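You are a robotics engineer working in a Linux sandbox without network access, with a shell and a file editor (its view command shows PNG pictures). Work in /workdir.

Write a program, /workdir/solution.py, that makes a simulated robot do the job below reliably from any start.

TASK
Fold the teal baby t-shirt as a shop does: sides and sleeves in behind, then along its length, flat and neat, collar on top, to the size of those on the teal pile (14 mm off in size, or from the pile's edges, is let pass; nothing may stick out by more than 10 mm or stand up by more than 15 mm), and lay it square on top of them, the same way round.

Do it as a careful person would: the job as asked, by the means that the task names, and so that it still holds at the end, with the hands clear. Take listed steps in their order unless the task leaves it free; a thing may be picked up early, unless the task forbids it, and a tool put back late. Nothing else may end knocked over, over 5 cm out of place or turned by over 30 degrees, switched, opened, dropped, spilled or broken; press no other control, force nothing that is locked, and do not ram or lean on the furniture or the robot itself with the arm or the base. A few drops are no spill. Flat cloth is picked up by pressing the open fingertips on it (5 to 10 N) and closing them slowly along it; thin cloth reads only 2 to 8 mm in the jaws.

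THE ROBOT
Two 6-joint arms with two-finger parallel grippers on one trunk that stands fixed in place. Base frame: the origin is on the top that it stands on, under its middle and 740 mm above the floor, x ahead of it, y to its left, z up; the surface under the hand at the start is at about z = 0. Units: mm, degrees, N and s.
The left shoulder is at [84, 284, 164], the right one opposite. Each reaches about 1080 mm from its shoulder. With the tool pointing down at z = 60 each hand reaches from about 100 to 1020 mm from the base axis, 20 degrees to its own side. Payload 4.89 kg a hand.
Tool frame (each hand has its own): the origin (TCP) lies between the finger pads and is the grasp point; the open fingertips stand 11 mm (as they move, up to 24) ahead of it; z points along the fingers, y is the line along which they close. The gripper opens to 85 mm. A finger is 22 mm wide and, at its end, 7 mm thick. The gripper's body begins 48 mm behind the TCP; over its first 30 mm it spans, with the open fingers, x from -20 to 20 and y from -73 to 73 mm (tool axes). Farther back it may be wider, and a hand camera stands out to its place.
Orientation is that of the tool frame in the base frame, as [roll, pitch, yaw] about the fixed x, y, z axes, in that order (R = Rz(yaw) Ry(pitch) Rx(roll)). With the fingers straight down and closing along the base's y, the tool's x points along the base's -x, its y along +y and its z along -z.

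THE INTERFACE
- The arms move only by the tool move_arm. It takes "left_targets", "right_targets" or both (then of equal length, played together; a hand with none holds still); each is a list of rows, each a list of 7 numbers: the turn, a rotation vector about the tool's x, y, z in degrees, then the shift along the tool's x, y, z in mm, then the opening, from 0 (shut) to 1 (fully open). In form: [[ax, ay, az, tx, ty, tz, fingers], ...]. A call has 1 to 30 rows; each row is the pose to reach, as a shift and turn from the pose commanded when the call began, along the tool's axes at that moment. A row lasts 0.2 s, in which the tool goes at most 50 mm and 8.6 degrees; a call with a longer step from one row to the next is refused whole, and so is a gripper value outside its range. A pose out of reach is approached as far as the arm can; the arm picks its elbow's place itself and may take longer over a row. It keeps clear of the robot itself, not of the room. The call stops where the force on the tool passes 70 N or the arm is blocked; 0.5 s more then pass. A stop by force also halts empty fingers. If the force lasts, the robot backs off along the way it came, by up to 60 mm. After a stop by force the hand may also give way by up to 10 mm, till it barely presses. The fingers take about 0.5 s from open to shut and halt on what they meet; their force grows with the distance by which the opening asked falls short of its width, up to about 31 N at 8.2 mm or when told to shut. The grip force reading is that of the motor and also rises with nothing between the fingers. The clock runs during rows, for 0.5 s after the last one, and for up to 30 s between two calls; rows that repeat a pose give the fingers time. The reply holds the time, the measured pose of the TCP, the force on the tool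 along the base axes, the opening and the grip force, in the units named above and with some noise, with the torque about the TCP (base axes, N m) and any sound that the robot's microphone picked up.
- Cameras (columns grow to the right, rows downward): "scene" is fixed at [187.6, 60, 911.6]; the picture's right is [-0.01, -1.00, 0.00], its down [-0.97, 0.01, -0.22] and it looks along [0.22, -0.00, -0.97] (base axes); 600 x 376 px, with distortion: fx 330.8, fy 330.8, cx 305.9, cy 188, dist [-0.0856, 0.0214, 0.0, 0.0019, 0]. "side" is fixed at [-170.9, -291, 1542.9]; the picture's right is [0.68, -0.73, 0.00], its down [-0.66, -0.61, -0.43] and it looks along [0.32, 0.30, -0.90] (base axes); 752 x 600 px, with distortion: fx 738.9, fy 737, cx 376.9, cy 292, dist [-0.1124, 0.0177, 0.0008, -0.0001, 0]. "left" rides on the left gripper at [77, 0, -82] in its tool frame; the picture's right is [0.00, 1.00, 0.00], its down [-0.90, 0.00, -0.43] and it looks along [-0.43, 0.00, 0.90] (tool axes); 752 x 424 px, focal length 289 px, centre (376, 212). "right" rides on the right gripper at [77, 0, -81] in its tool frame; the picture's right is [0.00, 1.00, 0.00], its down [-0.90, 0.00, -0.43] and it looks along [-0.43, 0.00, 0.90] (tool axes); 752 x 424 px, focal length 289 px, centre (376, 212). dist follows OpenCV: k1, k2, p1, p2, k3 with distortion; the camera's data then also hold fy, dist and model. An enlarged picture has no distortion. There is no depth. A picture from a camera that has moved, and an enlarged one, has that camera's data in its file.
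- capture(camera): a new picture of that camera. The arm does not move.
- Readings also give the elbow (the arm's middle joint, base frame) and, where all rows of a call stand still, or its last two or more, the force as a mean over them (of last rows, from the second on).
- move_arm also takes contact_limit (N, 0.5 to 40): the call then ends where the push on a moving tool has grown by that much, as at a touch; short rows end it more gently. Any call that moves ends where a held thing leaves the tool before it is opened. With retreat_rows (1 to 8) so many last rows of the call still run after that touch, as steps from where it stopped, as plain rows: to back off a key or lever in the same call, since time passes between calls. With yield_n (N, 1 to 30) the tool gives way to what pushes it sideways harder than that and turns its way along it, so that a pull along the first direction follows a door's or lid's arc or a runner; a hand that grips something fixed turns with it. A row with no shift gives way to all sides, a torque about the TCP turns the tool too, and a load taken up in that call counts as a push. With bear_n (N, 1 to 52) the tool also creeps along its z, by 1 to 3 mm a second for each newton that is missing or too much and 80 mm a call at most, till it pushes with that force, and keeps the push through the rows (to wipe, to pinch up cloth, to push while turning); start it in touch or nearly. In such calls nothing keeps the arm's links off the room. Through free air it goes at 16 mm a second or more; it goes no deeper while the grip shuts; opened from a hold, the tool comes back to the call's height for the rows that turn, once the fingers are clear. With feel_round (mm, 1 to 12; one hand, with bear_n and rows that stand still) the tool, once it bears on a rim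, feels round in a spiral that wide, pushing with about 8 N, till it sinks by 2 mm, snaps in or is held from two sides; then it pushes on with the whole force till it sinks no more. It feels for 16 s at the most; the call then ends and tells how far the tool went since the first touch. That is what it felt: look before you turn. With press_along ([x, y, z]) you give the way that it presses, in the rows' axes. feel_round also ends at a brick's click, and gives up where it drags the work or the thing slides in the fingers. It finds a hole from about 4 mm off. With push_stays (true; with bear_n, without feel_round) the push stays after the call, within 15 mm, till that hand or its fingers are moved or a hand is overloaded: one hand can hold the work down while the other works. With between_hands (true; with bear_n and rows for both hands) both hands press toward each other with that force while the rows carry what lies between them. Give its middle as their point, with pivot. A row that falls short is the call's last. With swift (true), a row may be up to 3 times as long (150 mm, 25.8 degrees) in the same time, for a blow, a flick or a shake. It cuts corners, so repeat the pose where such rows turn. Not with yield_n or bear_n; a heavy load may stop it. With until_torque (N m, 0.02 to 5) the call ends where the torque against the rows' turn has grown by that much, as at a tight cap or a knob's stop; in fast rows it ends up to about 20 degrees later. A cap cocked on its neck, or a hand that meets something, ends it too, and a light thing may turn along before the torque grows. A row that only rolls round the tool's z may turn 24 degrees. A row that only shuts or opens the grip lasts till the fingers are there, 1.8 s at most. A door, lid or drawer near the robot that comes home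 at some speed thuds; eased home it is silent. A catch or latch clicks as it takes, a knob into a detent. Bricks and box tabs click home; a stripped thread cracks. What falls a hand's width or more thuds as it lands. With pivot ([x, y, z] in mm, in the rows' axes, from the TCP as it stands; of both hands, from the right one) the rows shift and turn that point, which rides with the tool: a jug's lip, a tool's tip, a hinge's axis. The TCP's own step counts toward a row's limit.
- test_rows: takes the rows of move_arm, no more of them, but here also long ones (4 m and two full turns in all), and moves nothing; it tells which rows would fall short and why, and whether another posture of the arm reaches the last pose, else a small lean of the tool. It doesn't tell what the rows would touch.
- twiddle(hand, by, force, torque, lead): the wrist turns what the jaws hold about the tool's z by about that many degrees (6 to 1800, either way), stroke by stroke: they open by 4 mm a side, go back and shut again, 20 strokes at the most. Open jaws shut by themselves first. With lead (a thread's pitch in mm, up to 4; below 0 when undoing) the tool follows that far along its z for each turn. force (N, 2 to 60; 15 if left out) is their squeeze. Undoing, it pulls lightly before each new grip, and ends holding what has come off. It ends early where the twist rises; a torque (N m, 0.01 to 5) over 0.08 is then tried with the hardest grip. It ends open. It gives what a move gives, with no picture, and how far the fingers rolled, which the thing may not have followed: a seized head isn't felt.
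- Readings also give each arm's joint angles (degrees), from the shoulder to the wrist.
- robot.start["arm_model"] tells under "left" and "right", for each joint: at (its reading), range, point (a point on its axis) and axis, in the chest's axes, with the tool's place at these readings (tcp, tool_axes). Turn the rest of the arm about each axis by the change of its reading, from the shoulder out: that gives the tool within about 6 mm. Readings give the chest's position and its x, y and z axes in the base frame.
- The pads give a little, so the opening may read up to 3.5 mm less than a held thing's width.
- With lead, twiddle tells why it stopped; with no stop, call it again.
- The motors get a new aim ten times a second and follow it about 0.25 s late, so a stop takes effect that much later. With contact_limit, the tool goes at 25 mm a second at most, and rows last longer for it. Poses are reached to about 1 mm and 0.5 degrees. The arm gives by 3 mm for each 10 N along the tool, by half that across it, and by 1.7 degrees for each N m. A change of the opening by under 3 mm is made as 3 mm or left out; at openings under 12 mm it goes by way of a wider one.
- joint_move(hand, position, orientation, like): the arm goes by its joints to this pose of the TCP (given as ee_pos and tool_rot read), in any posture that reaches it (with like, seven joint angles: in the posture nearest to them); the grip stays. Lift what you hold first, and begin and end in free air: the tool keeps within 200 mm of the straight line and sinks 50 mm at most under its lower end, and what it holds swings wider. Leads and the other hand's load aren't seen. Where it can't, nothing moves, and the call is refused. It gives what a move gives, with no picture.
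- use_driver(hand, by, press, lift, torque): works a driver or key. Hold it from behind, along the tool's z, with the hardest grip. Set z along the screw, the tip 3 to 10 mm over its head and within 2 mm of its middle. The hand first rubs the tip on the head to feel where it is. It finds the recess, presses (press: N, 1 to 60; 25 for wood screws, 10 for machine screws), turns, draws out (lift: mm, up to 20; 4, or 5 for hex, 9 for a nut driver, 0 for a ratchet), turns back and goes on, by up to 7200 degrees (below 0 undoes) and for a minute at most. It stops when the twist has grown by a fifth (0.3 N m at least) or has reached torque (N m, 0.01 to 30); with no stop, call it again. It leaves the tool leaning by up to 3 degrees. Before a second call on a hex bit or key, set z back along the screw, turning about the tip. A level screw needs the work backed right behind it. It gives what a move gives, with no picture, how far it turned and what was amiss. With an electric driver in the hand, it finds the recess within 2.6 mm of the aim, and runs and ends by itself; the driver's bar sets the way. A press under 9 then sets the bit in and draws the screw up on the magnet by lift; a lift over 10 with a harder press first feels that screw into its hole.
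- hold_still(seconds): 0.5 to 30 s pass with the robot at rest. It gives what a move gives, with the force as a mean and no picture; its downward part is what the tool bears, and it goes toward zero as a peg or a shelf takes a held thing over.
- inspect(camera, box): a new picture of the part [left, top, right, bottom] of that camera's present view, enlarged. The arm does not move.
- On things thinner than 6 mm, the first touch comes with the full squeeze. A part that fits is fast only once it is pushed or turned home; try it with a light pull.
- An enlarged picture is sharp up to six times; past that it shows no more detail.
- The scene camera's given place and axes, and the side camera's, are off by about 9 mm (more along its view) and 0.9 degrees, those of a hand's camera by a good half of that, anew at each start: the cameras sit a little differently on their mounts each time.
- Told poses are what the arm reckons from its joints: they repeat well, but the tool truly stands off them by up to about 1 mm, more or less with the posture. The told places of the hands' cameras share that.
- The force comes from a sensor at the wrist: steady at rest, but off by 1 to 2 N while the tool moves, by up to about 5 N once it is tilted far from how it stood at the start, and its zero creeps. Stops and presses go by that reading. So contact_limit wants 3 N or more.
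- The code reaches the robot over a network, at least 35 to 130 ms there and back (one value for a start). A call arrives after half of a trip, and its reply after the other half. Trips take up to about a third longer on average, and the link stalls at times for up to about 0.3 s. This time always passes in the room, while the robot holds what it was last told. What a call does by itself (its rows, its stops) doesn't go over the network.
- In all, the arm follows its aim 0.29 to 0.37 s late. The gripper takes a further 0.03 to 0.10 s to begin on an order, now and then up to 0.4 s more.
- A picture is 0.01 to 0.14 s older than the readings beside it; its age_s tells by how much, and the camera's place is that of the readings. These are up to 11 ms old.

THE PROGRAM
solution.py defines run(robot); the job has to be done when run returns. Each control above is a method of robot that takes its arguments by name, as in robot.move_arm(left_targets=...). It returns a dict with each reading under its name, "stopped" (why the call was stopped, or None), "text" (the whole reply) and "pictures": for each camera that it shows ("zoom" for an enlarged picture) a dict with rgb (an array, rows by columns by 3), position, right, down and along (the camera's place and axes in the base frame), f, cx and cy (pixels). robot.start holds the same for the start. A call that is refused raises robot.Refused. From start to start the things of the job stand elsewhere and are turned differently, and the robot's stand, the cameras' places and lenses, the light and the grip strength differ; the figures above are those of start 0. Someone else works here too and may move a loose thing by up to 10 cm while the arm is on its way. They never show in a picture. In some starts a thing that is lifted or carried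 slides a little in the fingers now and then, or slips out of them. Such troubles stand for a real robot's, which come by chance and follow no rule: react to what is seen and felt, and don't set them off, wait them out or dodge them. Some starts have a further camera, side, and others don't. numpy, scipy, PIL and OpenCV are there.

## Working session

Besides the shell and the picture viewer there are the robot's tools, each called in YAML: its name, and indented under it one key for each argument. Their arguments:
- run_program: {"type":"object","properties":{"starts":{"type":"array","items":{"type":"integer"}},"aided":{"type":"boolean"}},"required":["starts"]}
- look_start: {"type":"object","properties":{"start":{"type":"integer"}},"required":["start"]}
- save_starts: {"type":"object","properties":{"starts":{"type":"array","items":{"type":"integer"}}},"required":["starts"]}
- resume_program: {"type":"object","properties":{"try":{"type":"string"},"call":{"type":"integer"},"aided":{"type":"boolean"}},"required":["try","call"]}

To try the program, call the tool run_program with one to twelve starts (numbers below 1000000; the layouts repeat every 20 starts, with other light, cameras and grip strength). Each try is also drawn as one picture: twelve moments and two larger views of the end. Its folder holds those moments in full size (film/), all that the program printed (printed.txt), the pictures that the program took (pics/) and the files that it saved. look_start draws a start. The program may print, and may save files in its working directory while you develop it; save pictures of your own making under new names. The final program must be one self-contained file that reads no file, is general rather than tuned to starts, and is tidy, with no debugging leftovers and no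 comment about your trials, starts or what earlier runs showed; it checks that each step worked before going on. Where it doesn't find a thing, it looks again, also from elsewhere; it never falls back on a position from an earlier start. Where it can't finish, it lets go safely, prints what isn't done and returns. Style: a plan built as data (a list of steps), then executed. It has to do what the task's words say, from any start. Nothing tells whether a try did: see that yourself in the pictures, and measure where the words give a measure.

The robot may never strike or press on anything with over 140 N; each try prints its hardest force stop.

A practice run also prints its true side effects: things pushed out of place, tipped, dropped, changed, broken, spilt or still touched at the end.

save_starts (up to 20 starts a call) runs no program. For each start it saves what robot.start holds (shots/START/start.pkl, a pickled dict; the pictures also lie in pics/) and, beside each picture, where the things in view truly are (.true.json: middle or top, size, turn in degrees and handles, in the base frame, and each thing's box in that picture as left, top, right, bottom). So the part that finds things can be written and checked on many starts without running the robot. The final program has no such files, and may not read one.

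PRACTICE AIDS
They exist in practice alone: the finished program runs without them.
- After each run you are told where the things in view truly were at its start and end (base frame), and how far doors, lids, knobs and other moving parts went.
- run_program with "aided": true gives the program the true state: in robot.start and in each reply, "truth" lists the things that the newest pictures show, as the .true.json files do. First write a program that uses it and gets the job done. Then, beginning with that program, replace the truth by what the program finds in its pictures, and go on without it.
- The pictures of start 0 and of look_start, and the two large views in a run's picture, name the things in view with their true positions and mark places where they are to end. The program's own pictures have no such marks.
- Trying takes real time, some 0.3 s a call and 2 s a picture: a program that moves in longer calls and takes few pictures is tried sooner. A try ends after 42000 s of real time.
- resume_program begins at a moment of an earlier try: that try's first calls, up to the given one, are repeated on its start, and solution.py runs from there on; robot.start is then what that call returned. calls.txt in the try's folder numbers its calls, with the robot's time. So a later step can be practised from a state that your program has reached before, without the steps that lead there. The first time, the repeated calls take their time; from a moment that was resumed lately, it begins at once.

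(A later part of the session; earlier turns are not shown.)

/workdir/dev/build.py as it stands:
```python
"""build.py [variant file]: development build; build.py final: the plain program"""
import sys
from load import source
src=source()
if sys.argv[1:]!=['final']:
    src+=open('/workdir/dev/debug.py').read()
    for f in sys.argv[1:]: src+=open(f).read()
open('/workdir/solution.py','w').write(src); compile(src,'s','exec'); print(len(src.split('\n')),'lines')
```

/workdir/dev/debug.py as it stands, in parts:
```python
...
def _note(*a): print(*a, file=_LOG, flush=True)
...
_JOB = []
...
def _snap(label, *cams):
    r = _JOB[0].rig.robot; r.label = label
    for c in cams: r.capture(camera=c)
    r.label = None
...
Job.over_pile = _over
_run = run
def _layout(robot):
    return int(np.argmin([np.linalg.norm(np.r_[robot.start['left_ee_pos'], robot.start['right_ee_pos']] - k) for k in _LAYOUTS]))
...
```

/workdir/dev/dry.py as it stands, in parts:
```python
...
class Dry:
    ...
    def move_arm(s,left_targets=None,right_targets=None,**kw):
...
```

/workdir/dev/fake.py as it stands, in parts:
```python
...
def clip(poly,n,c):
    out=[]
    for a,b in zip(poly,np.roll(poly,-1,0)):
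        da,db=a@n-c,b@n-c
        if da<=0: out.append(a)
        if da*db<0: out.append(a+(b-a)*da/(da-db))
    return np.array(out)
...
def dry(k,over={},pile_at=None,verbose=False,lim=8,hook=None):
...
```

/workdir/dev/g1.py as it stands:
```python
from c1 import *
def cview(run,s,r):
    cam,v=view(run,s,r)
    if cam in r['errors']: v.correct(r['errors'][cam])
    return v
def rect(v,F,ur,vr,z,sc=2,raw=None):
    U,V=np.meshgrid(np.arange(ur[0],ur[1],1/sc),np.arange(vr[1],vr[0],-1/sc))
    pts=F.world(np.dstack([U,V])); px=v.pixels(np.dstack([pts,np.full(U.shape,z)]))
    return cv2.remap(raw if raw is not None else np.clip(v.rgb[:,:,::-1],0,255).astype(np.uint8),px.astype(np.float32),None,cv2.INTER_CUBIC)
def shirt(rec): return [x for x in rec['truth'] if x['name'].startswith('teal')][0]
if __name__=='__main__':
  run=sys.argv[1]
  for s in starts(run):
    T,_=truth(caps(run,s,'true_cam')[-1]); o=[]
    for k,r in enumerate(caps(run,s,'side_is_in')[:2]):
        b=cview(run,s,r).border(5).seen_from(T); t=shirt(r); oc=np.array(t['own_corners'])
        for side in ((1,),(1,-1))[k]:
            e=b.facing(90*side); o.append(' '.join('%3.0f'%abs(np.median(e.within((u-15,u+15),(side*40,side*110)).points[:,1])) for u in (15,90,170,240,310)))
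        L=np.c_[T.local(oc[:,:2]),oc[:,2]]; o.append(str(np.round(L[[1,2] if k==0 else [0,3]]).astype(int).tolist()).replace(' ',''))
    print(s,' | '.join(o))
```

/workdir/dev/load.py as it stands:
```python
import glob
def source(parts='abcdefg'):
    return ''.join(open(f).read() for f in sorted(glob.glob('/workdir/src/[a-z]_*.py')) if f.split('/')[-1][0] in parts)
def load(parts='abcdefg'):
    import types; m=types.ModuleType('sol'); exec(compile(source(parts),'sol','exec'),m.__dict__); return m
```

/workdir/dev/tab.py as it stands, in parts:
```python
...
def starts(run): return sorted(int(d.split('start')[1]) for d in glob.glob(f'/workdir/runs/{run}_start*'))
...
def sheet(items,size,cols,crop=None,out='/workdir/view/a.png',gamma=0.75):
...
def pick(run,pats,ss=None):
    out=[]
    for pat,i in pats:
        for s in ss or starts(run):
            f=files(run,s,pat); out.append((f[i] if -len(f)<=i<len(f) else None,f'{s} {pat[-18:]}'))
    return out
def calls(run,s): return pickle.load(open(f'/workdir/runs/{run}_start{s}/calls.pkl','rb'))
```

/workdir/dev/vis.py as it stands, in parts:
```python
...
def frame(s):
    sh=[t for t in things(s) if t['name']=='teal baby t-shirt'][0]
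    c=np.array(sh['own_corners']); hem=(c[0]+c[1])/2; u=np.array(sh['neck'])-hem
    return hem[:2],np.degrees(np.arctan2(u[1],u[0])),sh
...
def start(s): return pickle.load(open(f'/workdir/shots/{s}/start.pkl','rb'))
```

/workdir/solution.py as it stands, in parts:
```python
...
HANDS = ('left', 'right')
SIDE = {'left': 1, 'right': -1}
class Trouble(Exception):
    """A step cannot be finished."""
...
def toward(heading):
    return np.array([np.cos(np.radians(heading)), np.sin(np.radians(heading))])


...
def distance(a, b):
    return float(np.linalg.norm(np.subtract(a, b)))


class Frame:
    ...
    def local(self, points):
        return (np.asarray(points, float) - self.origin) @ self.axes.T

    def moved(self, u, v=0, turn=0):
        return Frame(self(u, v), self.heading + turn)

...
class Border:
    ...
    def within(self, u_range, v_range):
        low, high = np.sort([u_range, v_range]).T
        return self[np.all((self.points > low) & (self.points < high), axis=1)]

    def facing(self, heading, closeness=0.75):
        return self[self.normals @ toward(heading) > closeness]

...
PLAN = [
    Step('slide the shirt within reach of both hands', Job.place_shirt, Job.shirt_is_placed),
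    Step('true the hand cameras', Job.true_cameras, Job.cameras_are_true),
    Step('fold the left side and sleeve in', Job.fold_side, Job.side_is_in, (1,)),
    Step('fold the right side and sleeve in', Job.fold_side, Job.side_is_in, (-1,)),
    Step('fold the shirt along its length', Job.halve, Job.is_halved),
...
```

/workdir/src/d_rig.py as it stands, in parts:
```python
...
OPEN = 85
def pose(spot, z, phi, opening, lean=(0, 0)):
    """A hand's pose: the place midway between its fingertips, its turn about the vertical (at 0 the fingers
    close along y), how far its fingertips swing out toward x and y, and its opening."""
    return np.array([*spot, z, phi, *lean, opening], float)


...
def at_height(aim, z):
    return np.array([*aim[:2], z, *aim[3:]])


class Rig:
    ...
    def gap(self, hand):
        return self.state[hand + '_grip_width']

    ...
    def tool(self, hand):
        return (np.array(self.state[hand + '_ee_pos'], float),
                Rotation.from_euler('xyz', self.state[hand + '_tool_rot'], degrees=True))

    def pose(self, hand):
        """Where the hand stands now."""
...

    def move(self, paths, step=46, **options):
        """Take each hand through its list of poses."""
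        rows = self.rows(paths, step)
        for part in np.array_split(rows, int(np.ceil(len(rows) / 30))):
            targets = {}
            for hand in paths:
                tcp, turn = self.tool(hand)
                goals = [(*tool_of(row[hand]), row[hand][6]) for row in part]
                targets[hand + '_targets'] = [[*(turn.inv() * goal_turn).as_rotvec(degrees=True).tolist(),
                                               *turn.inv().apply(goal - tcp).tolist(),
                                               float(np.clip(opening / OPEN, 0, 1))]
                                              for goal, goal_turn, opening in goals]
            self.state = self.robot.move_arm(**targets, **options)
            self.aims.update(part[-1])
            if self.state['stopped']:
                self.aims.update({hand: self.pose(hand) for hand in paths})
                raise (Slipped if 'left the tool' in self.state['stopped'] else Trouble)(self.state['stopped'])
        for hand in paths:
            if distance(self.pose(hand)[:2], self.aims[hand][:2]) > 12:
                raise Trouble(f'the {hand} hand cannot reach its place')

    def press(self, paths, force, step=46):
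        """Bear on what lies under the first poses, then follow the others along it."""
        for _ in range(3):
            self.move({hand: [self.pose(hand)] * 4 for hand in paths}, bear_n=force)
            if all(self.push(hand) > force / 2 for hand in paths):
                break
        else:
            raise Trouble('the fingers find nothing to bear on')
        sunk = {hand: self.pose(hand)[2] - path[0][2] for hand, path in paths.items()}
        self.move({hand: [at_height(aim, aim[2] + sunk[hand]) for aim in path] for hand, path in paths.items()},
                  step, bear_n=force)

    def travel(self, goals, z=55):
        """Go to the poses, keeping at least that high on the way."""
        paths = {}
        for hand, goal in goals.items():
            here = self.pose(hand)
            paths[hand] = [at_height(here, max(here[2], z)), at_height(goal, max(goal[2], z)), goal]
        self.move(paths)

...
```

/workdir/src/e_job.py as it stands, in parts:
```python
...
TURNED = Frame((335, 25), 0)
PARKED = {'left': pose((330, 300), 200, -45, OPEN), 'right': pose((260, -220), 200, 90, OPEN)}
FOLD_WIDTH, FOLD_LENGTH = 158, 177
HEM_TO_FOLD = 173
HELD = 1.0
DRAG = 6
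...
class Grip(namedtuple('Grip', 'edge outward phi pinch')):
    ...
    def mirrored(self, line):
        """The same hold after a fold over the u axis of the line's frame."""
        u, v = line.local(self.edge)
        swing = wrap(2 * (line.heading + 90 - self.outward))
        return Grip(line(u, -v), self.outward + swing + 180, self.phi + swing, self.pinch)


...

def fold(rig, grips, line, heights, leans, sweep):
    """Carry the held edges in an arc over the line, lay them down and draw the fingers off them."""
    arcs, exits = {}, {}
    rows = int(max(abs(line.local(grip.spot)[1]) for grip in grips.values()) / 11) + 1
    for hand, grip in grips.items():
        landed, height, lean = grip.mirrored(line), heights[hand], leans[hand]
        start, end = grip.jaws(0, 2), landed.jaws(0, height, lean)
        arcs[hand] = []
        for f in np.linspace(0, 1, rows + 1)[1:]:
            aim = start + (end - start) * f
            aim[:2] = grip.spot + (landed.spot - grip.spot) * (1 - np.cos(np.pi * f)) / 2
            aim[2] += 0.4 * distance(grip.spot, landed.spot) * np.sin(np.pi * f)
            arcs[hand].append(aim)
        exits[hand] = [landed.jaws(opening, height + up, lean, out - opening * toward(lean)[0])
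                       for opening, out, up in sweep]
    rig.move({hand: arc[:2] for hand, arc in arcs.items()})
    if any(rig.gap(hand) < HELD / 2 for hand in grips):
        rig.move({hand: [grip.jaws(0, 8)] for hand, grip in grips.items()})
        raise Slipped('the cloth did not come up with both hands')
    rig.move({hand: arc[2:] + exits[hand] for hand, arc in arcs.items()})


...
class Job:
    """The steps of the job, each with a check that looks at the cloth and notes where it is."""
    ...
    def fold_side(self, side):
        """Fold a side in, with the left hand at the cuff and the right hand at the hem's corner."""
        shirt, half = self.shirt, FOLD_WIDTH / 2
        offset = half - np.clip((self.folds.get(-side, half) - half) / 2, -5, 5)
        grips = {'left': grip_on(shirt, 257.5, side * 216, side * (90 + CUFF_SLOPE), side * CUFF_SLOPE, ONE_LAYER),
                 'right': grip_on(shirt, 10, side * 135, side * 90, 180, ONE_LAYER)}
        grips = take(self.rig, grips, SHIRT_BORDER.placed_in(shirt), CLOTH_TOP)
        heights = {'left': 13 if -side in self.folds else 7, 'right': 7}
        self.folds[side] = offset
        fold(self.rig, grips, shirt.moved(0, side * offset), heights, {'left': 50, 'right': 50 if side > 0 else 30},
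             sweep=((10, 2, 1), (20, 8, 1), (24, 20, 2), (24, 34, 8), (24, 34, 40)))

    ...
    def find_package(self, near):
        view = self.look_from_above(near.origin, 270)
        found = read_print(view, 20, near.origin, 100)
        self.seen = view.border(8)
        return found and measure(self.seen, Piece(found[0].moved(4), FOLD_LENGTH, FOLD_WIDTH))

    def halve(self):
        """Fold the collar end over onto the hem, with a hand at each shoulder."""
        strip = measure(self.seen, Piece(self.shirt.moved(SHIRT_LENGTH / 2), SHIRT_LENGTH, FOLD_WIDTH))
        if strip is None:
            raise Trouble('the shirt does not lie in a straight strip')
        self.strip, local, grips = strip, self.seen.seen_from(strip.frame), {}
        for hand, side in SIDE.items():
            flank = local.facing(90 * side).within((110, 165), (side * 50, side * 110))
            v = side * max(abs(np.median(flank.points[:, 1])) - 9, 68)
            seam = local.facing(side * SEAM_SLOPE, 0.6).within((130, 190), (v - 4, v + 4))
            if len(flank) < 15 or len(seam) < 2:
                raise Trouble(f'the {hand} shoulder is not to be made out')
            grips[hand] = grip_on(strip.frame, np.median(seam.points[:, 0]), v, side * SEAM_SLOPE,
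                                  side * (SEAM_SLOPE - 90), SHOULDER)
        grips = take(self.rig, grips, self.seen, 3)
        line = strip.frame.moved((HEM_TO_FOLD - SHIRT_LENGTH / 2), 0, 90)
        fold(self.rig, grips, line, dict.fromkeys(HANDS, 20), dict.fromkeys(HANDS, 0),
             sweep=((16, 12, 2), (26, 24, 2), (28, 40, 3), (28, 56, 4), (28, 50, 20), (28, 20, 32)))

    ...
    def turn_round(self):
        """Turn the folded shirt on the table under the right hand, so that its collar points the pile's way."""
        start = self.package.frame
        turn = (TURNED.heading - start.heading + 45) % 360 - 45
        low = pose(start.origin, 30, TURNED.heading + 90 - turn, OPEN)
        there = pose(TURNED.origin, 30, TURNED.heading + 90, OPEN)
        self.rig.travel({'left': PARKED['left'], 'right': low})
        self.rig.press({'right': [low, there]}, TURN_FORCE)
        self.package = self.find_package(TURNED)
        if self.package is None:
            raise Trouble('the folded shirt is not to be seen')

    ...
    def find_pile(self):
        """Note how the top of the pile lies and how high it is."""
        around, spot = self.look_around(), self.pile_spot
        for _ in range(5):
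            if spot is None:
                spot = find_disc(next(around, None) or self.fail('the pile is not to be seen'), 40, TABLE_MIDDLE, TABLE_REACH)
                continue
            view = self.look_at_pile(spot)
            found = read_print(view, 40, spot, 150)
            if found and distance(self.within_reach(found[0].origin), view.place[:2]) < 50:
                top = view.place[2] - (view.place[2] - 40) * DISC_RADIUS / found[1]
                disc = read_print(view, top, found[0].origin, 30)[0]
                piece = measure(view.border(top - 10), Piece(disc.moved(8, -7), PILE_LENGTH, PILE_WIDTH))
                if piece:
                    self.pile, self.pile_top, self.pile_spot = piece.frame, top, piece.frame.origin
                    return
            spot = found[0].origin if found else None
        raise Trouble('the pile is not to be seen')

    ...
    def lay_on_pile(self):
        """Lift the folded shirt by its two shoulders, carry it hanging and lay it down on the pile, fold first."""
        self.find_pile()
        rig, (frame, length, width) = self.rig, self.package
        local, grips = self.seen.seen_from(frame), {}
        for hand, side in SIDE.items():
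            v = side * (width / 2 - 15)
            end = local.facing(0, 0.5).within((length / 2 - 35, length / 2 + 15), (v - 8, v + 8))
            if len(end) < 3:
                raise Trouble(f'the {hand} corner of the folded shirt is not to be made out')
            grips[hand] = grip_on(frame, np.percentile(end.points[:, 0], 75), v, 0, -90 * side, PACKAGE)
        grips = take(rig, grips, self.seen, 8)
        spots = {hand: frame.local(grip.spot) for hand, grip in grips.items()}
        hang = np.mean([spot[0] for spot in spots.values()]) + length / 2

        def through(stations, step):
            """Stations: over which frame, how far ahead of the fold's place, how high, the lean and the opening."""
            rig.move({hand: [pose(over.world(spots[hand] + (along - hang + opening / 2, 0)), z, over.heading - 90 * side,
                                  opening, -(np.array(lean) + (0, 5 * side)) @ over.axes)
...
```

View /workdir/view/a.png

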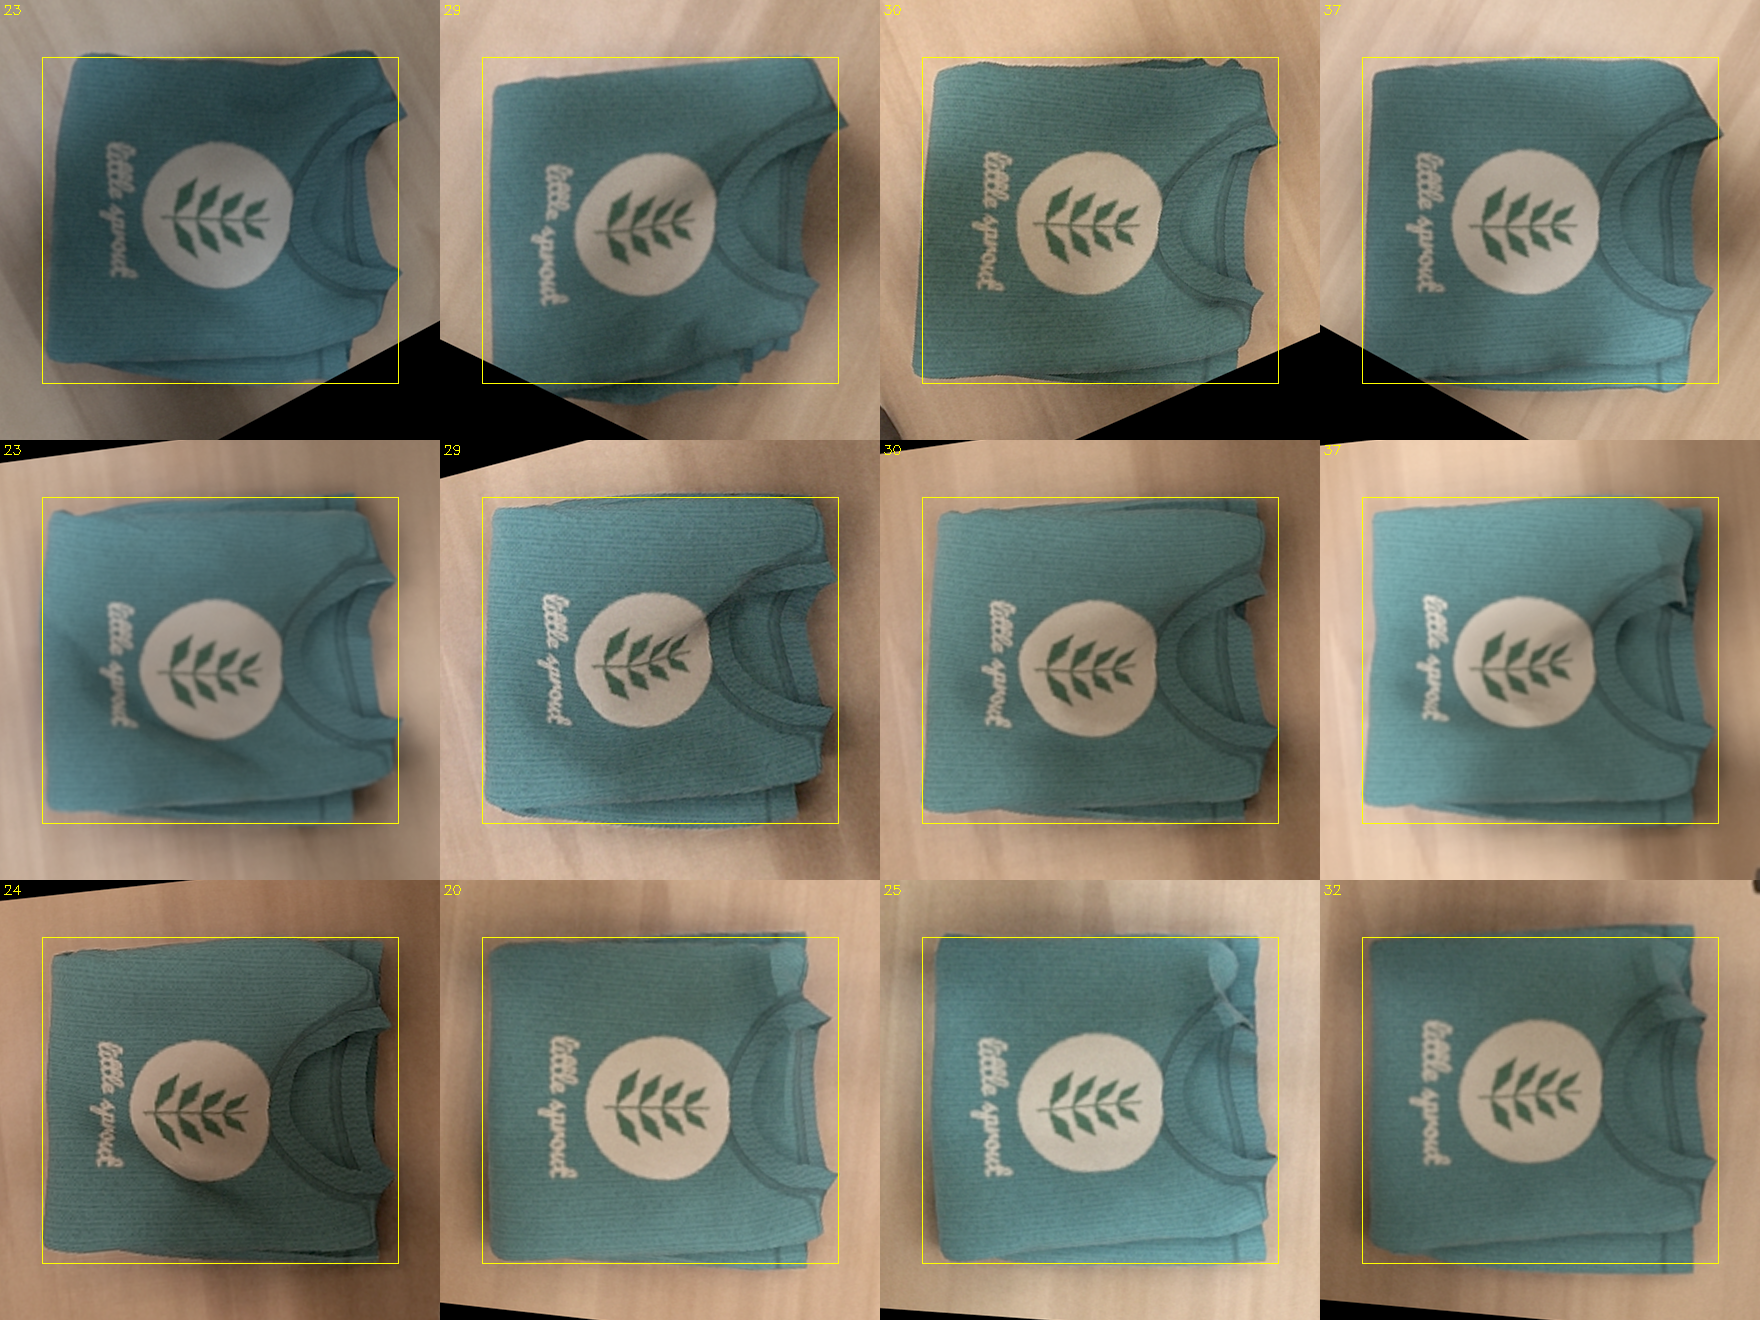

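```bash
cd /workdir/src; python - <<'EOF'
s=open('e_job.py').read()
s=s.replace('''def fold(rig, grips, line, heights, leans, sweep):
    """Carry the held edges in an arc over the line, lay them down and draw the fingers off them."""
    arcs, exits = {}, {}
    rows = int(max(abs(line.local(grip.spot)[1]) for grip in grips.values()) / 11) + 1
    for hand, grip in grips.items():
        landed, height, lean = grip.mirrored(line), heights[hand], leans[hand]''','''def fold(rig, grips, lines, heights, leans, sweep):
    """Carry each held edge in an arc over its line, lay it down and draw the fingers off it."""
    arcs, exits = {}, {}
    rows = int(max(abs(lines[hand].local(grip.spot)[1]) for hand, grip in grips.items()) / 11) + 1
    for hand, grip in grips.items():
        landed, height, lean = grip.mirrored(lines[hand]), heights[hand], leans[hand]''')
s=s.replace('''        fold(self.rig, grips, shirt.moved(0, side * offset), heights,''','''        lines = {hand: shirt.moved(0, side * (offset + SLACK[hand])) for hand in HANDS}
        fold(self.rig, grips, lines, heights,''')
s=s.replace("offset = half - np.clip((self.folds.get(-side, half) - half) / 2, -5, 5)","offset = half")
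s=s.replace("FOLD_WIDTH, FOLD_LENGTH = 158, 177","FOLD_WIDTH, FOLD_LENGTH = 160, 175\nSLACK = {'left': 6, 'right': -1.5}")
s=s.replace("fold(self.rig, grips, line, dict.fromkeys(HANDS, 20)","fold(self.rig, grips, dict.fromkeys(HANDS, line), dict.fromkeys(HANDS, 20)")
s=s.replace('''        low = pose(start.origin, 30, TURNED.heading + 90 - turn, OPEN)
        there = pose(TURNED.origin, 30, TURNED.heading + 90, OPEN)
        self.rig.travel({'left': PARKED['left'], 'right': low})
        self.rig.press({'right': [low, there]}, TURN_FORCE)
''','''        low = pose(start.origin, 10, TURNED.heading + 90 - turn, SPREAD)
        there = pose(TURNED.origin, 10, TURNED.heading + 90 + 0.04 * turn, SPREAD)
        self.rig.travel({'left': PARKED['left'], 'right': at_height(low, 30)})
        self.rig.move({'right': [low]}, 10)
        self.rig.press({'right': [low, there]}, TURN_FORCE)
        self.rig.move({'right': [pose(there[:2], 45, there[3], OPEN)]}, 15)
''')
s=s.replace("HELD = 1.0","SPREAD = 80\nHELD = 1.0")
s=s.replace("end = local.facing(0, 0.5).within((length / 2 - 35, length / 2 + 15), (v - 8, v + 8))\n            if len(end) < 3:","end = local.facing(0, 0.5).within((length / 2 - 35, length / 2 + 15), (side * 35, side * 95))\n            if len(end) < 3:")
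s=s.replace("np.percentile(end.points[:, 0], 75), v,","np.median(end.points[np.argsort(abs(end.points[:, 1] - v))[:12], 0]), v,")
open('e_job.py','w').write(s)
s=open('d_rig.py').read()
a=s.index('    def move(self'); b=s.index('    def press(self')
s=s[:a]+'''    def move(self, paths, step=46, **options):
        """Take each hand through its list of poses."""
        rows = self.rows(paths, step)
        for part in np.array_split(rows, int(np.ceil(len(rows) / 30))):
            self.state = self.robot.move_arm(
                **{hand + '_targets': self.targets(hand, [row[hand] for row in part]) for hand in paths}, **options)
            self.aims.update(part[-1])
            if self.state['stopped']:
                self.aims.update({hand: self.pose(hand) for hand in paths})
                if 'left the tool' not in self.state['stopped'] or any(self.gap(hand) < 20 for hand in paths):
                    raise Trouble(self.state['stopped'])
                return self.move({hand: path[-1:] for hand, path in paths.items()}, step, **options)
        for hand in paths:
            if distance(self.pose(hand)[:2], self.aims[hand][:2]) > 12:
                raise Trouble(f'the {hand} hand cannot reach its place')

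    def targets(self, hand, aims):
        """The poses as turns and shifts from where the tool stands."""
        tcp, turn = self.tool(hand)
        return [[*(turn.inv() * goal_turn).as_rotvec(degrees=True).tolist(), *turn.inv().apply(goal - tcp).tolist(),
                 float(np.clip(aim[6] / OPEN, 0, 1))] for aim, (goal, goal_turn) in zip(aims, map(tool_of, aims))]

'''+s[b:]
s=s.replace("for _ in range(3):\n            self.move({hand: [self.pose(hand)] * 4","for _ in range(5):\n            self.move({hand: [self.pose(hand)] * 4")
open('d_rig.py','w').write(s)
s=open('../dev/debug.py').read()
s=s.replace("_run = run\n","""_let = Job.let_go
def _let2(self):
    import sys; _note('  !! let_go', repr(sys.exc_info()[1])); _let(self)
Job.let_go = _let2
def _side(label, spot, z=0, az=(-90,)):
    rig = _JOB[0].rig; keep = rig.pose('left')
    for a in az:
        rig.travel({'left': pose(np.array(spot) - 120 * toward(a), z + 62, a, OPEN, 45 * toward(a)), 'right': PARKED['right']}, 110); _snap(label, 'left')
    rig.travel({'left': pose(np.array(spot) - 120 * toward(a), 150, a, OPEN)}, 110)
_run = run
""")
open('../dev/debug.py','w').write(s)
EOF
cd ../dev; cat > v10.py <<'EOF'
_K = [0]
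def _vary(robot):
    global TURN_FORCE
    _K[0] = k = int(abs(robot.start['pictures']['scene']['position'][0]) * 10) % 3
    TURN_FORCE = (4, 6, 8)[k]; _note('variant', k)
def _pat(self, frame, spots, force):
    rig = self.rig
    for u, v in spots:
        aims = {h: pose(frame(u, v * s), 12, frame.heading - 90 * s, 24) for h, s in SIDE.items()}
        rig.travel({h: at_height(a, 42) for h, a in aims.items()}, 42)
        rig.move({h: [a] for h, a in aims.items()}, 15)
        rig.press({h: [a] for h, a in aims.items()}, force)
        rig.move({h: [at_height(a, 45)] for h, a in aims.items()}, 20)
def _halve(self):
    _side('side_strip', self.shirt(260, 0), 0, (-90,)); Job.halve(self)
def _turn(self):
    _side('side_half', self.package.frame.origin, 0, (-90,)); Job.turn_round(self)
def _lay(self):
    f = self.package.frame
    _side('side_turned', f.origin, 0, (-90, -130))
    _pat(self, f, [(-self.package.length / 2 + 20, 64)], (8, 15, 30)[_K[0]])
    _side('side_patted', f.origin, 0, (-90,))
    self.package = self.find_package(f)
    Job.lay_on_pile(self)
def _clear(self):
    pass
for _i, _f in ((4, _halve), (5, _turn), (6, _lay)): PLAN[_i] = PLAN[_i]._replace(act=_f)
EOF
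cat > fk2.py <<'EOF'
import fake,load,sys,os
os.chdir('/tmp')
def ld():
    import types; m=types.ModuleType('sol'); exec(compile(open('/workdir/solution.py').read(),'sol','exec'),m.__dict__); return m
fake.load=ld
for k in map(int,sys.argv[1:]):
    R,bad=fake.dry(k); print(k,R.wall,round(R.t),bad,flush=True)
EOF
python build.py v10.py; grep -n "Refused" dry.py | head -2; (OMP_NUM_THREADS=1 python fk2.py 4 & OMP_NUM_THREADS=1 python fk2.py 11; wait)
```

```text
994 lines
22:    class Refused(Exception): pass
The shirt lies folded on the pile.
11 650.0 149 [(0, 'call/travel/place_shirt', -5, 'lw2-shelf', '1/15'), (16, 'call/fold/wrapped', 7, 'Lcam-Rcam', '13/13'), (35, 'call/travel/_side', 2, 'lelbow-lwall', '9/9')]
The shirt lies folded on the pile.
4 600.0 152 [(0, 'call/travel/place_shirt', 0, 'lw1-lwall', '1/14'), (16, 'call/fold/wrapped', 7, 'Lcam-Rcam', '13/13'), (35, 'call/travel/_side', 3, 'lelbow-lwall', '9/9')]
```

```bash
cd /workdir/dev; sed -i "s/pose(np.array(spot) - 120 \* toward(a), 150, a, OPEN)/pose(np.array(spot) - 60 * toward(a), 130, a, OPEN)/" debug.py; python build.py v10.py; OMP_NUM_THREADS=1 python fk2.py 4
```

```text
994 lines
The shirt lies folded on the pile.
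4 600.0 152 [(0, 'call/travel/place_shirt', 0, 'lw1-lwall', '1/14'), (16, 'call/fold/wrapped', 7, 'Lcam-Rcam', '13/13')]
```

run_program:
  starts: [20,21,23,24,25,29,30,31,32,34,37,39]
  aided: true

```text
start 20: the program ran to its end; ended at 153 s after 87 calls; force stops 0; side effects: none; picture: runs/010_start20/film.png
truly, at the start (base frame, mm): teal baby t-shirt middle [295.0, 38.0, 2.0], its own corners (two of the hem, then the upper outer ends) [[103.0, -84.0, 2.0], [123.0, 185.0, 5.0], [397.0, 240.0, 3.0], [367.0, -177.0, 3.0]], the middle of its top edge [455.0, 26.0, 2.0], 100% lying open; folded teal baby t-shirt middle [273.0, -330.0, 30.0], turned -117.0 degrees; folded teal baby t-shirt middle [271.0, -327.0, 10.0], turned -120.0 degrees; parcel tape middle [567.0, 460.0, 24.0], turned -86.0 degrees
truly, at the end (base frame, mm): teal baby t-shirt middle [324.0, 23.0, 10.0], its own corners (two of the hem, then the upper outer ends) [[399.0, 70.0, 10.0], [398.0, -24.0, 10.0], [338.0, 54.0, 18.0], [334.0, 18.0, 11.0]], the middle of its top edge [413.0, 28.0, 4.0], 31% lying open; folded teal baby t-shirt middle [273.0, -330.0, 30.0], turned -117.0 degrees; folded teal baby t-shirt middle [271.0, -327.0, 10.0], turned -120.0 degrees; parcel tape middle [567.0, 460.0, 24.0], turned -86.0 degrees; parcel middle [562.0, -490.0, 50.0], turned -86.0 degrees
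The shirt lies folded on the pile.

start 21: the program ran to its end; ended at 174 s after 96 calls; force stops 0; side effects: none; picture: runs/010_start21/film.png
truly, at the start (base frame, mm): teal baby t-shirt middle [316.0, 100.0, 2.0], its own corners (two of the hem, then the upper outer ends) [[206.0, -97.0, 2.0], [95.0, 148.0, 5.0], [310.0, 327.0, 3.0], [482.0, -54.0, 3.0]], the middle of its top edge [463.0, 167.0, 2.0], 100% lying open; ribbon spool middle [563.0, 332.0, 573.0], turned -80.0 degrees; twine ball middle [551.0, -121.0, 597.0], turned -95.0 degrees; twine ball middle [548.0, -213.0, 597.0], turned -92.0 degrees; twine ball middle [548.0, -24.0, 597.0], turned -87.0 degrees; ribbon spool middle [564.0, 213.0, 573.0], turned -100.0 degrees; ribbon spool middle [561.0, 86.0, 573.0], turned -83.0 degrees; parcel tape middle [567.0, 460.0, 24.0], turned -86.0 degrees; folded teal baby t-shirt middle [297.0, -384.0, 30.0], turned -71.0 degrees; folded teal baby t-shirt middle [293.0, -376.0, 10.0], turned -74.0 degrees
truly, at the end (base frame, mm): teal baby t-shirt middle [288.0, -388.0, 52.0], its own corners (two of the hem, then the upper outer ends) [[356.0, -323.0, 53.0], [377.0, -412.0, 53.0], [270.0, -361.0, 60.0], [298.0, -365.0, 45.0]], the middle of its top edge [362.0, -353.0, 48.0], 29% lying open; folded teal baby t-shirt middle [297.0, -384.0, 30.0], turned -71.0 degrees; folded teal baby t-shirt middle [293.0, -376.0, 10.0], turned -74.0 degrees; parcel middle [562.0, -490.0, 50.0], turned -86.0 degrees; parcel tape middle [567.0, 460.0, 24.0], turned -86.0 degrees; ribbon spool middle [563.0, 332.0, 573.0], turned -80.0 degrees; ribbon spool middle [564.0, 213.0, 573.0], turned -100.0 degrees
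The shirt lies folded on the pile.

start 23: the program ran to its end; ended at 152 s after 88 calls; force stops 0; side effects: none; picture: runs/010_start23/film.png
truly, at the start (base frame, mm): teal baby t-shirt middle [402.0, 82.0, 2.0], its own corners (two of the hem, then the upper outer ends) [[190.0, 4.0, 2.0], [266.0, 262.0, 5.0], [546.0, 257.0, 3.0], [427.0, -144.0, 3.0]], the middle of its top edge [557.0, 36.0, 2.0], 100% lying open; twine ball middle [650.0, -122.0, 597.0], turned -95.0 degrees; parcel tape middle [667.0, 460.0, 24.0], turned -86.0 degrees; twine ball middle [648.0, -24.0, 597.0], turned -87.0 degrees; twine ball middle [648.0, -214.0, 597.0], turned -92.0 degrees; folded teal baby t-shirt middle [366.0, -380.0, 30.0], turned -118.0 degrees; folded teal baby t-shirt middle [364.0, -377.0, 10.0], turned -120.0 degrees
truly, at the end (base frame, mm): teal baby t-shirt middle [327.0, 25.0, 10.0], its own corners (two of the hem, then the upper outer ends) [[396.0, 67.0, 9.0], [406.0, -16.0, 10.0], [340.0, 62.0, 17.0], [353.0, 9.0, 9.0]], the middle of its top edge [413.0, 37.0, 4.0], 30% lying open; folded teal baby t-shirt middle [366.0, -380.0, 30.0], turned -118.0 degrees; folded teal baby t-shirt middle [364.0, -377.0, 10.0], turned -120.0 degrees; parcel middle [662.0, -490.0, 50.0], turned -86.0 degrees; parcel tape middle [667.0, 460.0, 24.0], turned -86.0 degrees
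The shirt lies folded on the pile.

start 24: the program ran to its end; ended at 158 s after 87 calls; force stops 0; side effects: none; picture: runs/010_start24/film.png
truly, at the start (base frame, mm): teal baby t-shirt middle [242.0, 160.0, 2.0], its own corners (two of the hem, then the upper outer ends) [[80.0, 2.0, 2.0], [43.0, 269.0, 5.0], [300.0, 380.0, 3.0], [357.0, -35.0, 3.0]], the middle of its top edge [401.0, 182.0, 2.0], 100% lying open; parcel tape middle [517.0, 510.0, 24.0], turned -86.0 degrees; twine ball middle [498.0, 26.0, 597.0], turned -87.0 degrees; ribbon spool middle [511.0, 136.0, 573.0], turned -83.0 degrees; twine ball middle [501.0, -72.0, 597.0], turned -95.0 degrees; twine ball middle [498.0, -163.0, 597.0], turned -92.0 degrees; folded teal baby t-shirt middle [287.0, -335.0, 30.0], turned -91.0 degrees; folded teal baby t-shirt middle [284.0, -334.0, 10.0], turned -94.0 degrees
truly, at the end (base frame, mm): teal baby t-shirt middle [327.0, 26.0, 10.0], its own corners (two of the hem, then the upper outer ends) [[399.0, 74.0, 9.0], [405.0, -18.0, 10.0], [340.0, 62.0, 16.0], [341.0, 25.0, 5.0]], the middle of its top edge [414.0, 34.0, 6.0], 30% lying open; folded teal baby t-shirt middle [287.0, -335.0, 30.0], turned -91.0 degrees; folded teal baby t-shirt middle [284.0, -334.0, 10.0], turned -94.0 degrees; parcel middle [512.0, -440.0, 50.0], turned -86.0 degrees; parcel tape middle [517.0, 510.0, 24.0], turned -86.0 degrees; ribbon spool middle [511.0, 136.0, 573.0], turned -83.0 degrees
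The shirt lies folded on the pile.

start 25: the program ran to its end; ended at 155 s after 86 calls; force stops 0; side effects: none; picture: runs/010_start25/film.png
truly, at the start (base frame, mm): teal baby t-shirt middle [342.0, 92.0, 2.0], its own corners (two of the hem, then the upper outer ends) [[200.0, -84.0, 2.0], [133.0, 177.0, 5.0], [376.0, 316.0, 3.0], [479.0, -89.0, 3.0]], the middle of its top edge [498.0, 132.0, 2.0], 100% lying open; ribbon spool middle [564.0, 213.0, 573.0], turned -100.0 degrees; ribbon spool middle [563.0, 332.0, 573.0], turned -80.0 degrees; twine ball middle [550.0, -122.0, 597.0], turned -95.0 degrees; twine ball middle [548.0, -24.0, 597.0], turned -87.0 degrees; ribbon spool middle [561.0, 86.0, 573.0], turned -83.0 degrees; twine ball middle [548.0, -214.0, 597.0], turned -92.0 degrees; folded teal baby t-shirt middle [252.0, -332.0, 30.0], turned -81.0 degrees; parcel tape middle [567.0, 460.0, 24.0], turned -86.0 degrees; folded teal baby t-shirt middle [250.0, -325.0, 10.0], turned -84.0 degrees
truly, at the end (base frame, mm): teal baby t-shirt middle [326.0, 20.0, 11.0], its own corners (two of the hem, then the upper outer ends) [[411.0, 50.0, 10.0], [397.0, -48.0, 11.0], [342.0, 52.0, 16.0], [332.0, 13.0, 10.0]], the middle of its top edge [412.0, 13.0, 8.0], 31% lying open; folded teal baby t-shirt middle [252.0, -332.0, 30.0], turned -81.0 degrees; folded teal baby t-shirt middle [250.0, -325.0, 10.0], turned -84.0 degrees; parcel tape middle [567.0, 460.0, 24.0], turned -86.0 degrees; parcel middle [562.0, -490.0, 50.0], turned -86.0 degrees; ribbon spool middle [563.0, 332.0, 573.0], turned -80.0 degrees; ribbon spool middle [564.0, 213.0, 573.0], turned -100.0 degrees
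The shirt lies folded on the pile.

start 29: the program ran to its end; ended at 174 s after 96 calls; force stops 0; side effects: none; picture: runs/010_start29/film.png
truly, at the start (base frame, mm): teal baby t-shirt middle [353.0, 48.0, 2.0], its own corners (two of the hem, then the upper outer ends) [[172.0, -89.0, 2.0], [169.0, 180.0, 5.0], [438.0, 258.0, 3.0], [443.0, -160.0, 3.0]], the middle of its top edge [513.0, 50.0, 2.0], 100% lying open; parcel tape middle [567.0, 460.0, 24.0], turned -86.0 degrees; folded teal baby t-shirt middle [413.0, -284.0, 30.0], turned -64.0 degrees; folded teal baby t-shirt middle [408.0, -277.0, 10.0], turned -67.0 degrees
truly, at the end (base frame, mm): teal baby t-shirt middle [409.0, -286.0, 52.0], its own corners (two of the hem, then the upper outer ends) [[462.0, -217.0, 56.0], [499.0, -292.0, 51.0], [385.0, -277.0, 51.0], [443.0, -289.0, 48.0]], the middle of its top edge [479.0, -242.0, 53.0], 30% lying open; folded teal baby t-shirt middle [413.0, -284.0, 30.0], turned -64.0 degrees; folded teal baby t-shirt middle [408.0, -277.0, 10.0], turned -67.0 degrees; parcel middle [562.0, -490.0, 50.0], turned -86.0 degrees; parcel tape middle [567.0, 460.0, 24.0], turned -86.0 degrees
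The shirt lies folded on the pile.

start 30: the program ran to its end; ended at 162 s after 89 calls; force stops 0; side effects: none; picture: runs/010_start30/film.png
truly, at the start (base frame, mm): teal baby t-shirt middle [253.0, 86.0, 2.0], its own corners (two of the hem, then the upper outer ends) [[95.0, -76.0, 2.0], [51.0, 190.0, 5.0], [305.0, 307.0, 3.0], [373.0, -106.0, 3.0]], the middle of its top edge [411.0, 112.0, 2.0], 100% lying open; parcel tape middle [567.0, 460.0, 24.0], turned -86.0 degrees; folded teal baby t-shirt middle [301.0, -342.0, 30.0], turned -113.0 degrees; folded teal baby t-shirt middle [298.0, -342.0, 10.0], turned -116.0 degrees
truly, at the end (base frame, mm): teal baby t-shirt middle [326.0, 24.0, 11.0], its own corners (two of the hem, then the upper outer ends) [[400.0, 58.0, 10.0], [399.0, -19.0, 9.0], [338.0, 51.0, 21.0], [344.0, 26.0, 5.0]], the middle of its top edge [409.0, 33.0, 15.0], 29% lying open; folded teal baby t-shirt middle [301.0, -342.0, 30.0], turned -113.0 degrees; folded teal baby t-shirt middle [298.0, -342.0, 10.0], turned -116.0 degrees; parcel tape middle [567.0, 460.0, 24.0], turned -86.0 degrees; parcel middle [562.0, -490.0, 50.0], turned -86.0 degrees
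The shirt lies folded on the pile.

start 31: the program ran to its end; ended at 184 s after 102 calls; force stops 0; side effects: none; picture: runs/010_start31/film.png
truly, at the start (base frame, mm): teal baby t-shirt middle [372.0, 94.0, 2.0], its own corners (two of the hem, then the upper outer ends) [[167.0, -3.0, 2.0], [219.0, 261.0, 5.0], [498.0, 282.0, 3.0], [417.0, -128.0, 3.0]], the middle of its top edge [529.0, 63.0, 2.0], 100% lying open; parcel tape middle [567.0, 460.0, 24.0], turned -86.0 degrees; folded teal baby t-shirt middle [189.0, -210.0, 30.0], turned -101.0 degrees; folded teal baby t-shirt middle [185.0, -214.0, 10.0], turned -103.0 degrees; ribbon spool middle [561.0, 86.0, 573.0], turned -83.0 degrees
truly, at the end (base frame, mm): teal baby t-shirt middle [332.0, 26.0, 12.0], its own corners (two of the hem, then the upper outer ends) [[406.0, 69.0, 11.0], [414.0, -15.0, 11.0], [320.0, 47.0, 10.0], [362.0, 13.0, 13.0]], the middle of its top edge [409.0, 32.0, 8.0], 29% lying open; parcel tape middle [567.0, 460.0, 24.0], turned -86.0 degrees; folded teal baby t-shirt middle [189.0, -210.0, 30.0], turned -101.0 degrees; folded teal baby t-shirt middle [185.0, -214.0, 10.0], turned -103.0 degrees
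The shirt lies folded on the pile.

start 32: the program ran to its end; ended at 177 s after 96 calls; force stops 0; side effects: none; picture: runs/010_start32/film.png
truly, at the start (base frame, mm): teal baby t-shirt middle [466.0, 134.0, 2.0], its own corners (two of the hem, then the upper outer ends) [[271.0, 17.0, 2.0], [297.0, 285.0, 5.0], [573.0, 333.0, 3.0], [533.0, -83.0, 3.0]], the middle of its top edge [626.0, 118.0, 2.0], 100% lying open; ribbon spool middle [663.0, 332.0, 573.0], turned -80.0 degrees; folded teal baby t-shirt middle [291.0, -345.0, 30.0], turned -95.0 degrees; parcel tape middle [667.0, 460.0, 24.0], turned -86.0 degrees; folded teal baby t-shirt middle [287.0, -346.0, 10.0], turned -97.0 degrees; parcel middle [662.0, -490.0, 50.0], turned -86.0 degrees
truly, at the end (base frame, mm): teal baby t-shirt middle [285.0, -342.0, 51.0], its own corners (two of the hem, then the upper outer ends) [[369.0, -304.0, 53.0], [349.0, -403.0, 54.0], [285.0, -322.0, 49.0], [317.0, -361.0, 47.0]], the middle of its top edge [366.0, -346.0, 44.0], 30% lying open; folded teal baby t-shirt middle [291.0, -345.0, 30.0], turned -95.0 degrees; folded teal baby t-shirt middle [287.0, -346.0, 10.0], turned -97.0 degrees; parcel tape middle [667.0, 460.0, 24.0], turned -86.0 degrees; parcel middle [662.0, -490.0, 50.0], turned -86.0 degrees
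The shirt lies folded on the pile.

start 34: the program ran to its end; ended at 178 s after 96 calls; force stops 0; side effects: none; picture: runs/010_start34/film.png
truly, at the start (base frame, mm): teal baby t-shirt middle [377.0, 142.0, 2.0], its own corners (two of the hem, then the upper outer ends) [[248.0, -44.0, 2.0], [162.0, 211.0, 5.0], [394.0, 368.0, 3.0], [528.0, -28.0, 3.0]], the middle of its top edge [530.0, 194.0, 2.0], 100% lying open; parcel tape middle [617.0, 510.0, 24.0], turned -86.0 degrees; folded teal baby t-shirt middle [363.0, -311.0, 30.0], turned -127.0 degrees; folded teal baby t-shirt middle [361.0, -303.0, 10.0], turned -129.0 degrees
truly, at the end (base frame, mm): teal baby t-shirt middle [354.0, -303.0, 51.0], its own corners (two of the hem, then the upper outer ends) [[432.0, -320.0, 53.0], [384.0, -385.0, 55.0], [372.0, -288.0, 58.0], [368.0, -323.0, 52.0]], the middle of its top edge [424.0, -339.0, 45.0], 30% lying open; folded teal baby t-shirt middle [363.0, -311.0, 30.0], turned -127.0 degrees; folded teal baby t-shirt middle [361.0, -303.0, 10.0], turned -129.0 degrees; parcel middle [612.0, -440.0, 50.0], turned -86.0 degrees; parcel tape middle [617.0, 510.0, 24.0], turned -86.0 degrees
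The shirt lies folded on the pile.

start 37: the program ran to its end; ended at 180 s after 96 calls; force stops 0; side effects: none; picture: runs/010_start37/film.png
truly, at the start (base frame, mm): teal baby t-shirt middle [282.0, 28.0, 2.0], its own corners (two of the hem, then the upper outer ends) [[95.0, -100.0, 2.0], [104.0, 169.0, 5.0], [377.0, 234.0, 3.0], [362.0, -184.0, 3.0]], the middle of its top edge [442.0, 22.0, 2.0], 100% lying open; parcel tape middle [567.0, 460.0, 24.0], turned -86.0 degrees; folded teal baby t-shirt middle [320.0, -308.0, 30.0], turned -61.0 degrees; folded teal baby t-shirt middle [315.0, -304.0, 10.0], turned -64.0 degrees
truly, at the end (base frame, mm): teal baby t-shirt middle [311.0, -312.0, 52.0], its own corners (two of the hem, then the upper outer ends) [[362.0, -240.0, 52.0], [405.0, -316.0, 51.0], [299.0, -286.0, 65.0], [314.0, -297.0, 55.0]], the middle of its top edge [379.0, -268.0, 48.0], 30% lying open; folded teal baby t-shirt middle [320.0, -308.0, 30.0], turned -61.0 degrees; folded teal baby t-shirt middle [315.0, -304.0, 10.0], turned -64.0 degrees; parcel tape middle [567.0, 460.0, 24.0], turned -86.0 degrees; parcel middle [562.0, -490.0, 50.0], turned -86.0 degrees
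The shirt lies folded on the pile.

start 39: the program ran to its end; ended at 176 s after 97 calls; force stops 0; side effects: none; picture: runs/010_start39/film.png
truly, at the start (base frame, mm): teal baby t-shirt middle [364.0, 76.0, 2.0], its own corners (two of the hem, then the upper outer ends) [[144.0, 25.0, 2.0], [251.0, 272.0, 5.0], [528.0, 233.0, 3.0], [362.0, -150.0, 3.0]], the middle of its top edge [512.0, 12.0, 2.0], 100% lying open; folded teal baby t-shirt middle [334.0, -258.0, 30.0], turned -91.0 degrees; folded teal baby t-shirt middle [331.0, -257.0, 10.0], turned -93.0 degrees; parcel tape middle [567.0, 460.0, 24.0], turned -86.0 degrees
truly, at the end (base frame, mm): teal baby t-shirt middle [327.0, -261.0, 52.0], its own corners (two of the hem, then the upper outer ends) [[415.0, -211.0, 52.0], [407.0, -305.0, 55.0], [308.0, -269.0, 51.0], [321.0, -253.0, 45.0]], the middle of its top edge [408.0, -250.0, 54.0], 30% lying open; folded teal baby t-shirt middle [334.0, -258.0, 30.0], turned -91.0 degrees; folded teal baby t-shirt middle [331.0, -257.0, 10.0], turned -93.0 degrees; parcel tape middle [567.0, 460.0, 24.0], turned -86.0 degrees; parcel middle [562.0, -490.0, 50.0], turned -86.0 degrees
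The shirt lies folded on the pile.
```

```bash
cd /workdir/dev; for s in 20 21 23 24 25 29 30 31 32 34 37 39; do echo -n "$s "; grep -E "variant|!!" ../runs/010_start$s/log.txt | cut -c1-150 | tr '\n' ' '; echo; done; OMP_NUM_THREADS=1 python g1.py 010 2>&1 | grep -v Warn; python - <<'EOF'
from tab import *
for s in starts('010'):
    o=[]
    for c in calls('010',s):
        if c[0]=='capture' and any(k in c[1] for k in('side_is_in','find_package','is_on_pile')):
            t=[x for x in c[3]['truth'] if x['name'][0]=='t']
            o.append(t[0]['top_z'] if t else None)
    print(s,o)
sheet(pick('010',[('side_strip_left',0),('side_half_left',0),('side_turned_left',0),('side_turned_left',1),('side_patted_left',0)],[20,21,25,32]),(450,270),4,crop=(0.2,0.2,0.8,0.84))
im=cv2.imread('/workdir/view/a.png')
EOF
```

```text
20 variant 1   !! take Trouble('the cloth is not where it was seen')   !! let_go Trouble('the cloth is not where it was seen') 
21 variant 0 
23 variant 2   !! take Trouble('the cloth is not where it was seen')   !! let_go Trouble('the cloth is not where it was seen') 
24 variant 2   !! take Trouble('the cloth is not where it was seen')   !! let_go Trouble('the cloth is not where it was seen') 
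25 variant 0   !! take Trouble('the cloth is not where it was seen')   !! let_go Trouble('the cloth is not where it was seen') 
29 variant 2 
30 variant 2   !! take Trouble('the cloth is not where it was seen')   !! let_go Trouble('the cloth is not where it was seen') 
31 variant 1 
32 variant 0 
34 variant 1 
37 variant 2 
39 variant 2 
20  84  84  83  81  79 | [[7,42,13],[259,-42,9]] |  84  84  82  79  75 |  81  80  79  78  78 | [[2,-39,11],[258,34,25]]
21  86  87  84  83  79 | [[5,49,12],[259,-42,11]] |  84  84  81  78  73 |  78  78  76  75  76 | [[3,-31,11],[263,50,15]]
23  82  83  82  81  79 | [[4,42,11],[260,-40,14]] |  81  81  80  78  75 |  81  81  80  80  79 | [[4,-35,12],[258,29,23]]
24  84  83  82  81  79 | [[3,47,11],[260,-42,9]] |  84  82  80  77  74 |  81  81  79  78  78 | [[5,-37,13],[255,37,20]]
25  86  85  84  83  82 | [[2,50,11],[261,-40,12]] |  84  82  80  78  76 |  78  79  78  79  80 | [[2,-33,15],[259,35,18]]
29  86  85  84  82  81 | [[5,46,10],[251,-32,11]] |  87  85  82  78  75 |  76  77  76  76  77 | [[2,-33,10],[261,43,16]]
30  87  87  86  85  83 | [[7,45,10],[257,-28,16]] |  85  84  83  81  77 |  79  79  78  77  76 | [[5,-32,10],[267,40,18]]
31  89  86  85  83  81 | [[5,50,11],[258,-39,13]] |  89  85  83  79  76 |  76  77  77  78  80 | [[4,-29,11],[266,41,14]]
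32  84  85  84  83  80 | [[2,40,14],[258,-37,13]] |  83  83  80  79  74 |  81  81  80  80  81 | [[1,-38,15],[259,36,22]]
34  84  85  85  84  82 | [[2,43,12],[251,-31,16]] |  84  83  82  79  75 |  76  76  76  76  77 | [[4,-28,11],[263,39,18]]
37  92  89  84  81  76 | [[3,52,11],[255,-44,12]] |  90  87  82  78  73 |  77  78  78  79  82 | [[7,-32,11],[264,35,17]]
39  86  84  84  84  83 | [[4,48,11],[261,-30,16]] |  86  83  81  80  77 |  79  80  80  79  79 | [[3,-36,15],[258,29,25]]
20 [19.0, 31.0, 36.0, 35.0, 29.0, 29.0]
21 [19.0, 26.0, 34.0, 34.0, 31.0, 69.0]
23 [21.0, 30.0, 33.0, 33.0, 32.0, 32.0]
24 [22.0, 25.0, 32.0, 31.0, 27.0, 27.0]
25 [23.0, 24.0, 37.0, 36.0, 30.0, 30.0]
29 [24.0, 24.0, 37.0, 34.0, 29.0, 71.0]
30 [22.0, 31.0, 35.0, 34.0, 31.0, 31.0]
31 [21.0, 24.0, 39.0, 39.0, 31.0, 32.0]
32 [20.0, 27.0, 35.0, 34.0, 31.0, 73.0]
34 [24.0, 26.0, 35.0, 35.0, 31.0, 69.0]
37 [20.0, 24.0, 39.0, 36.0, 32.0, 71.0]
39 [22.0, 31.0, 38.0, 37.0, 31.0, 72.0]
```

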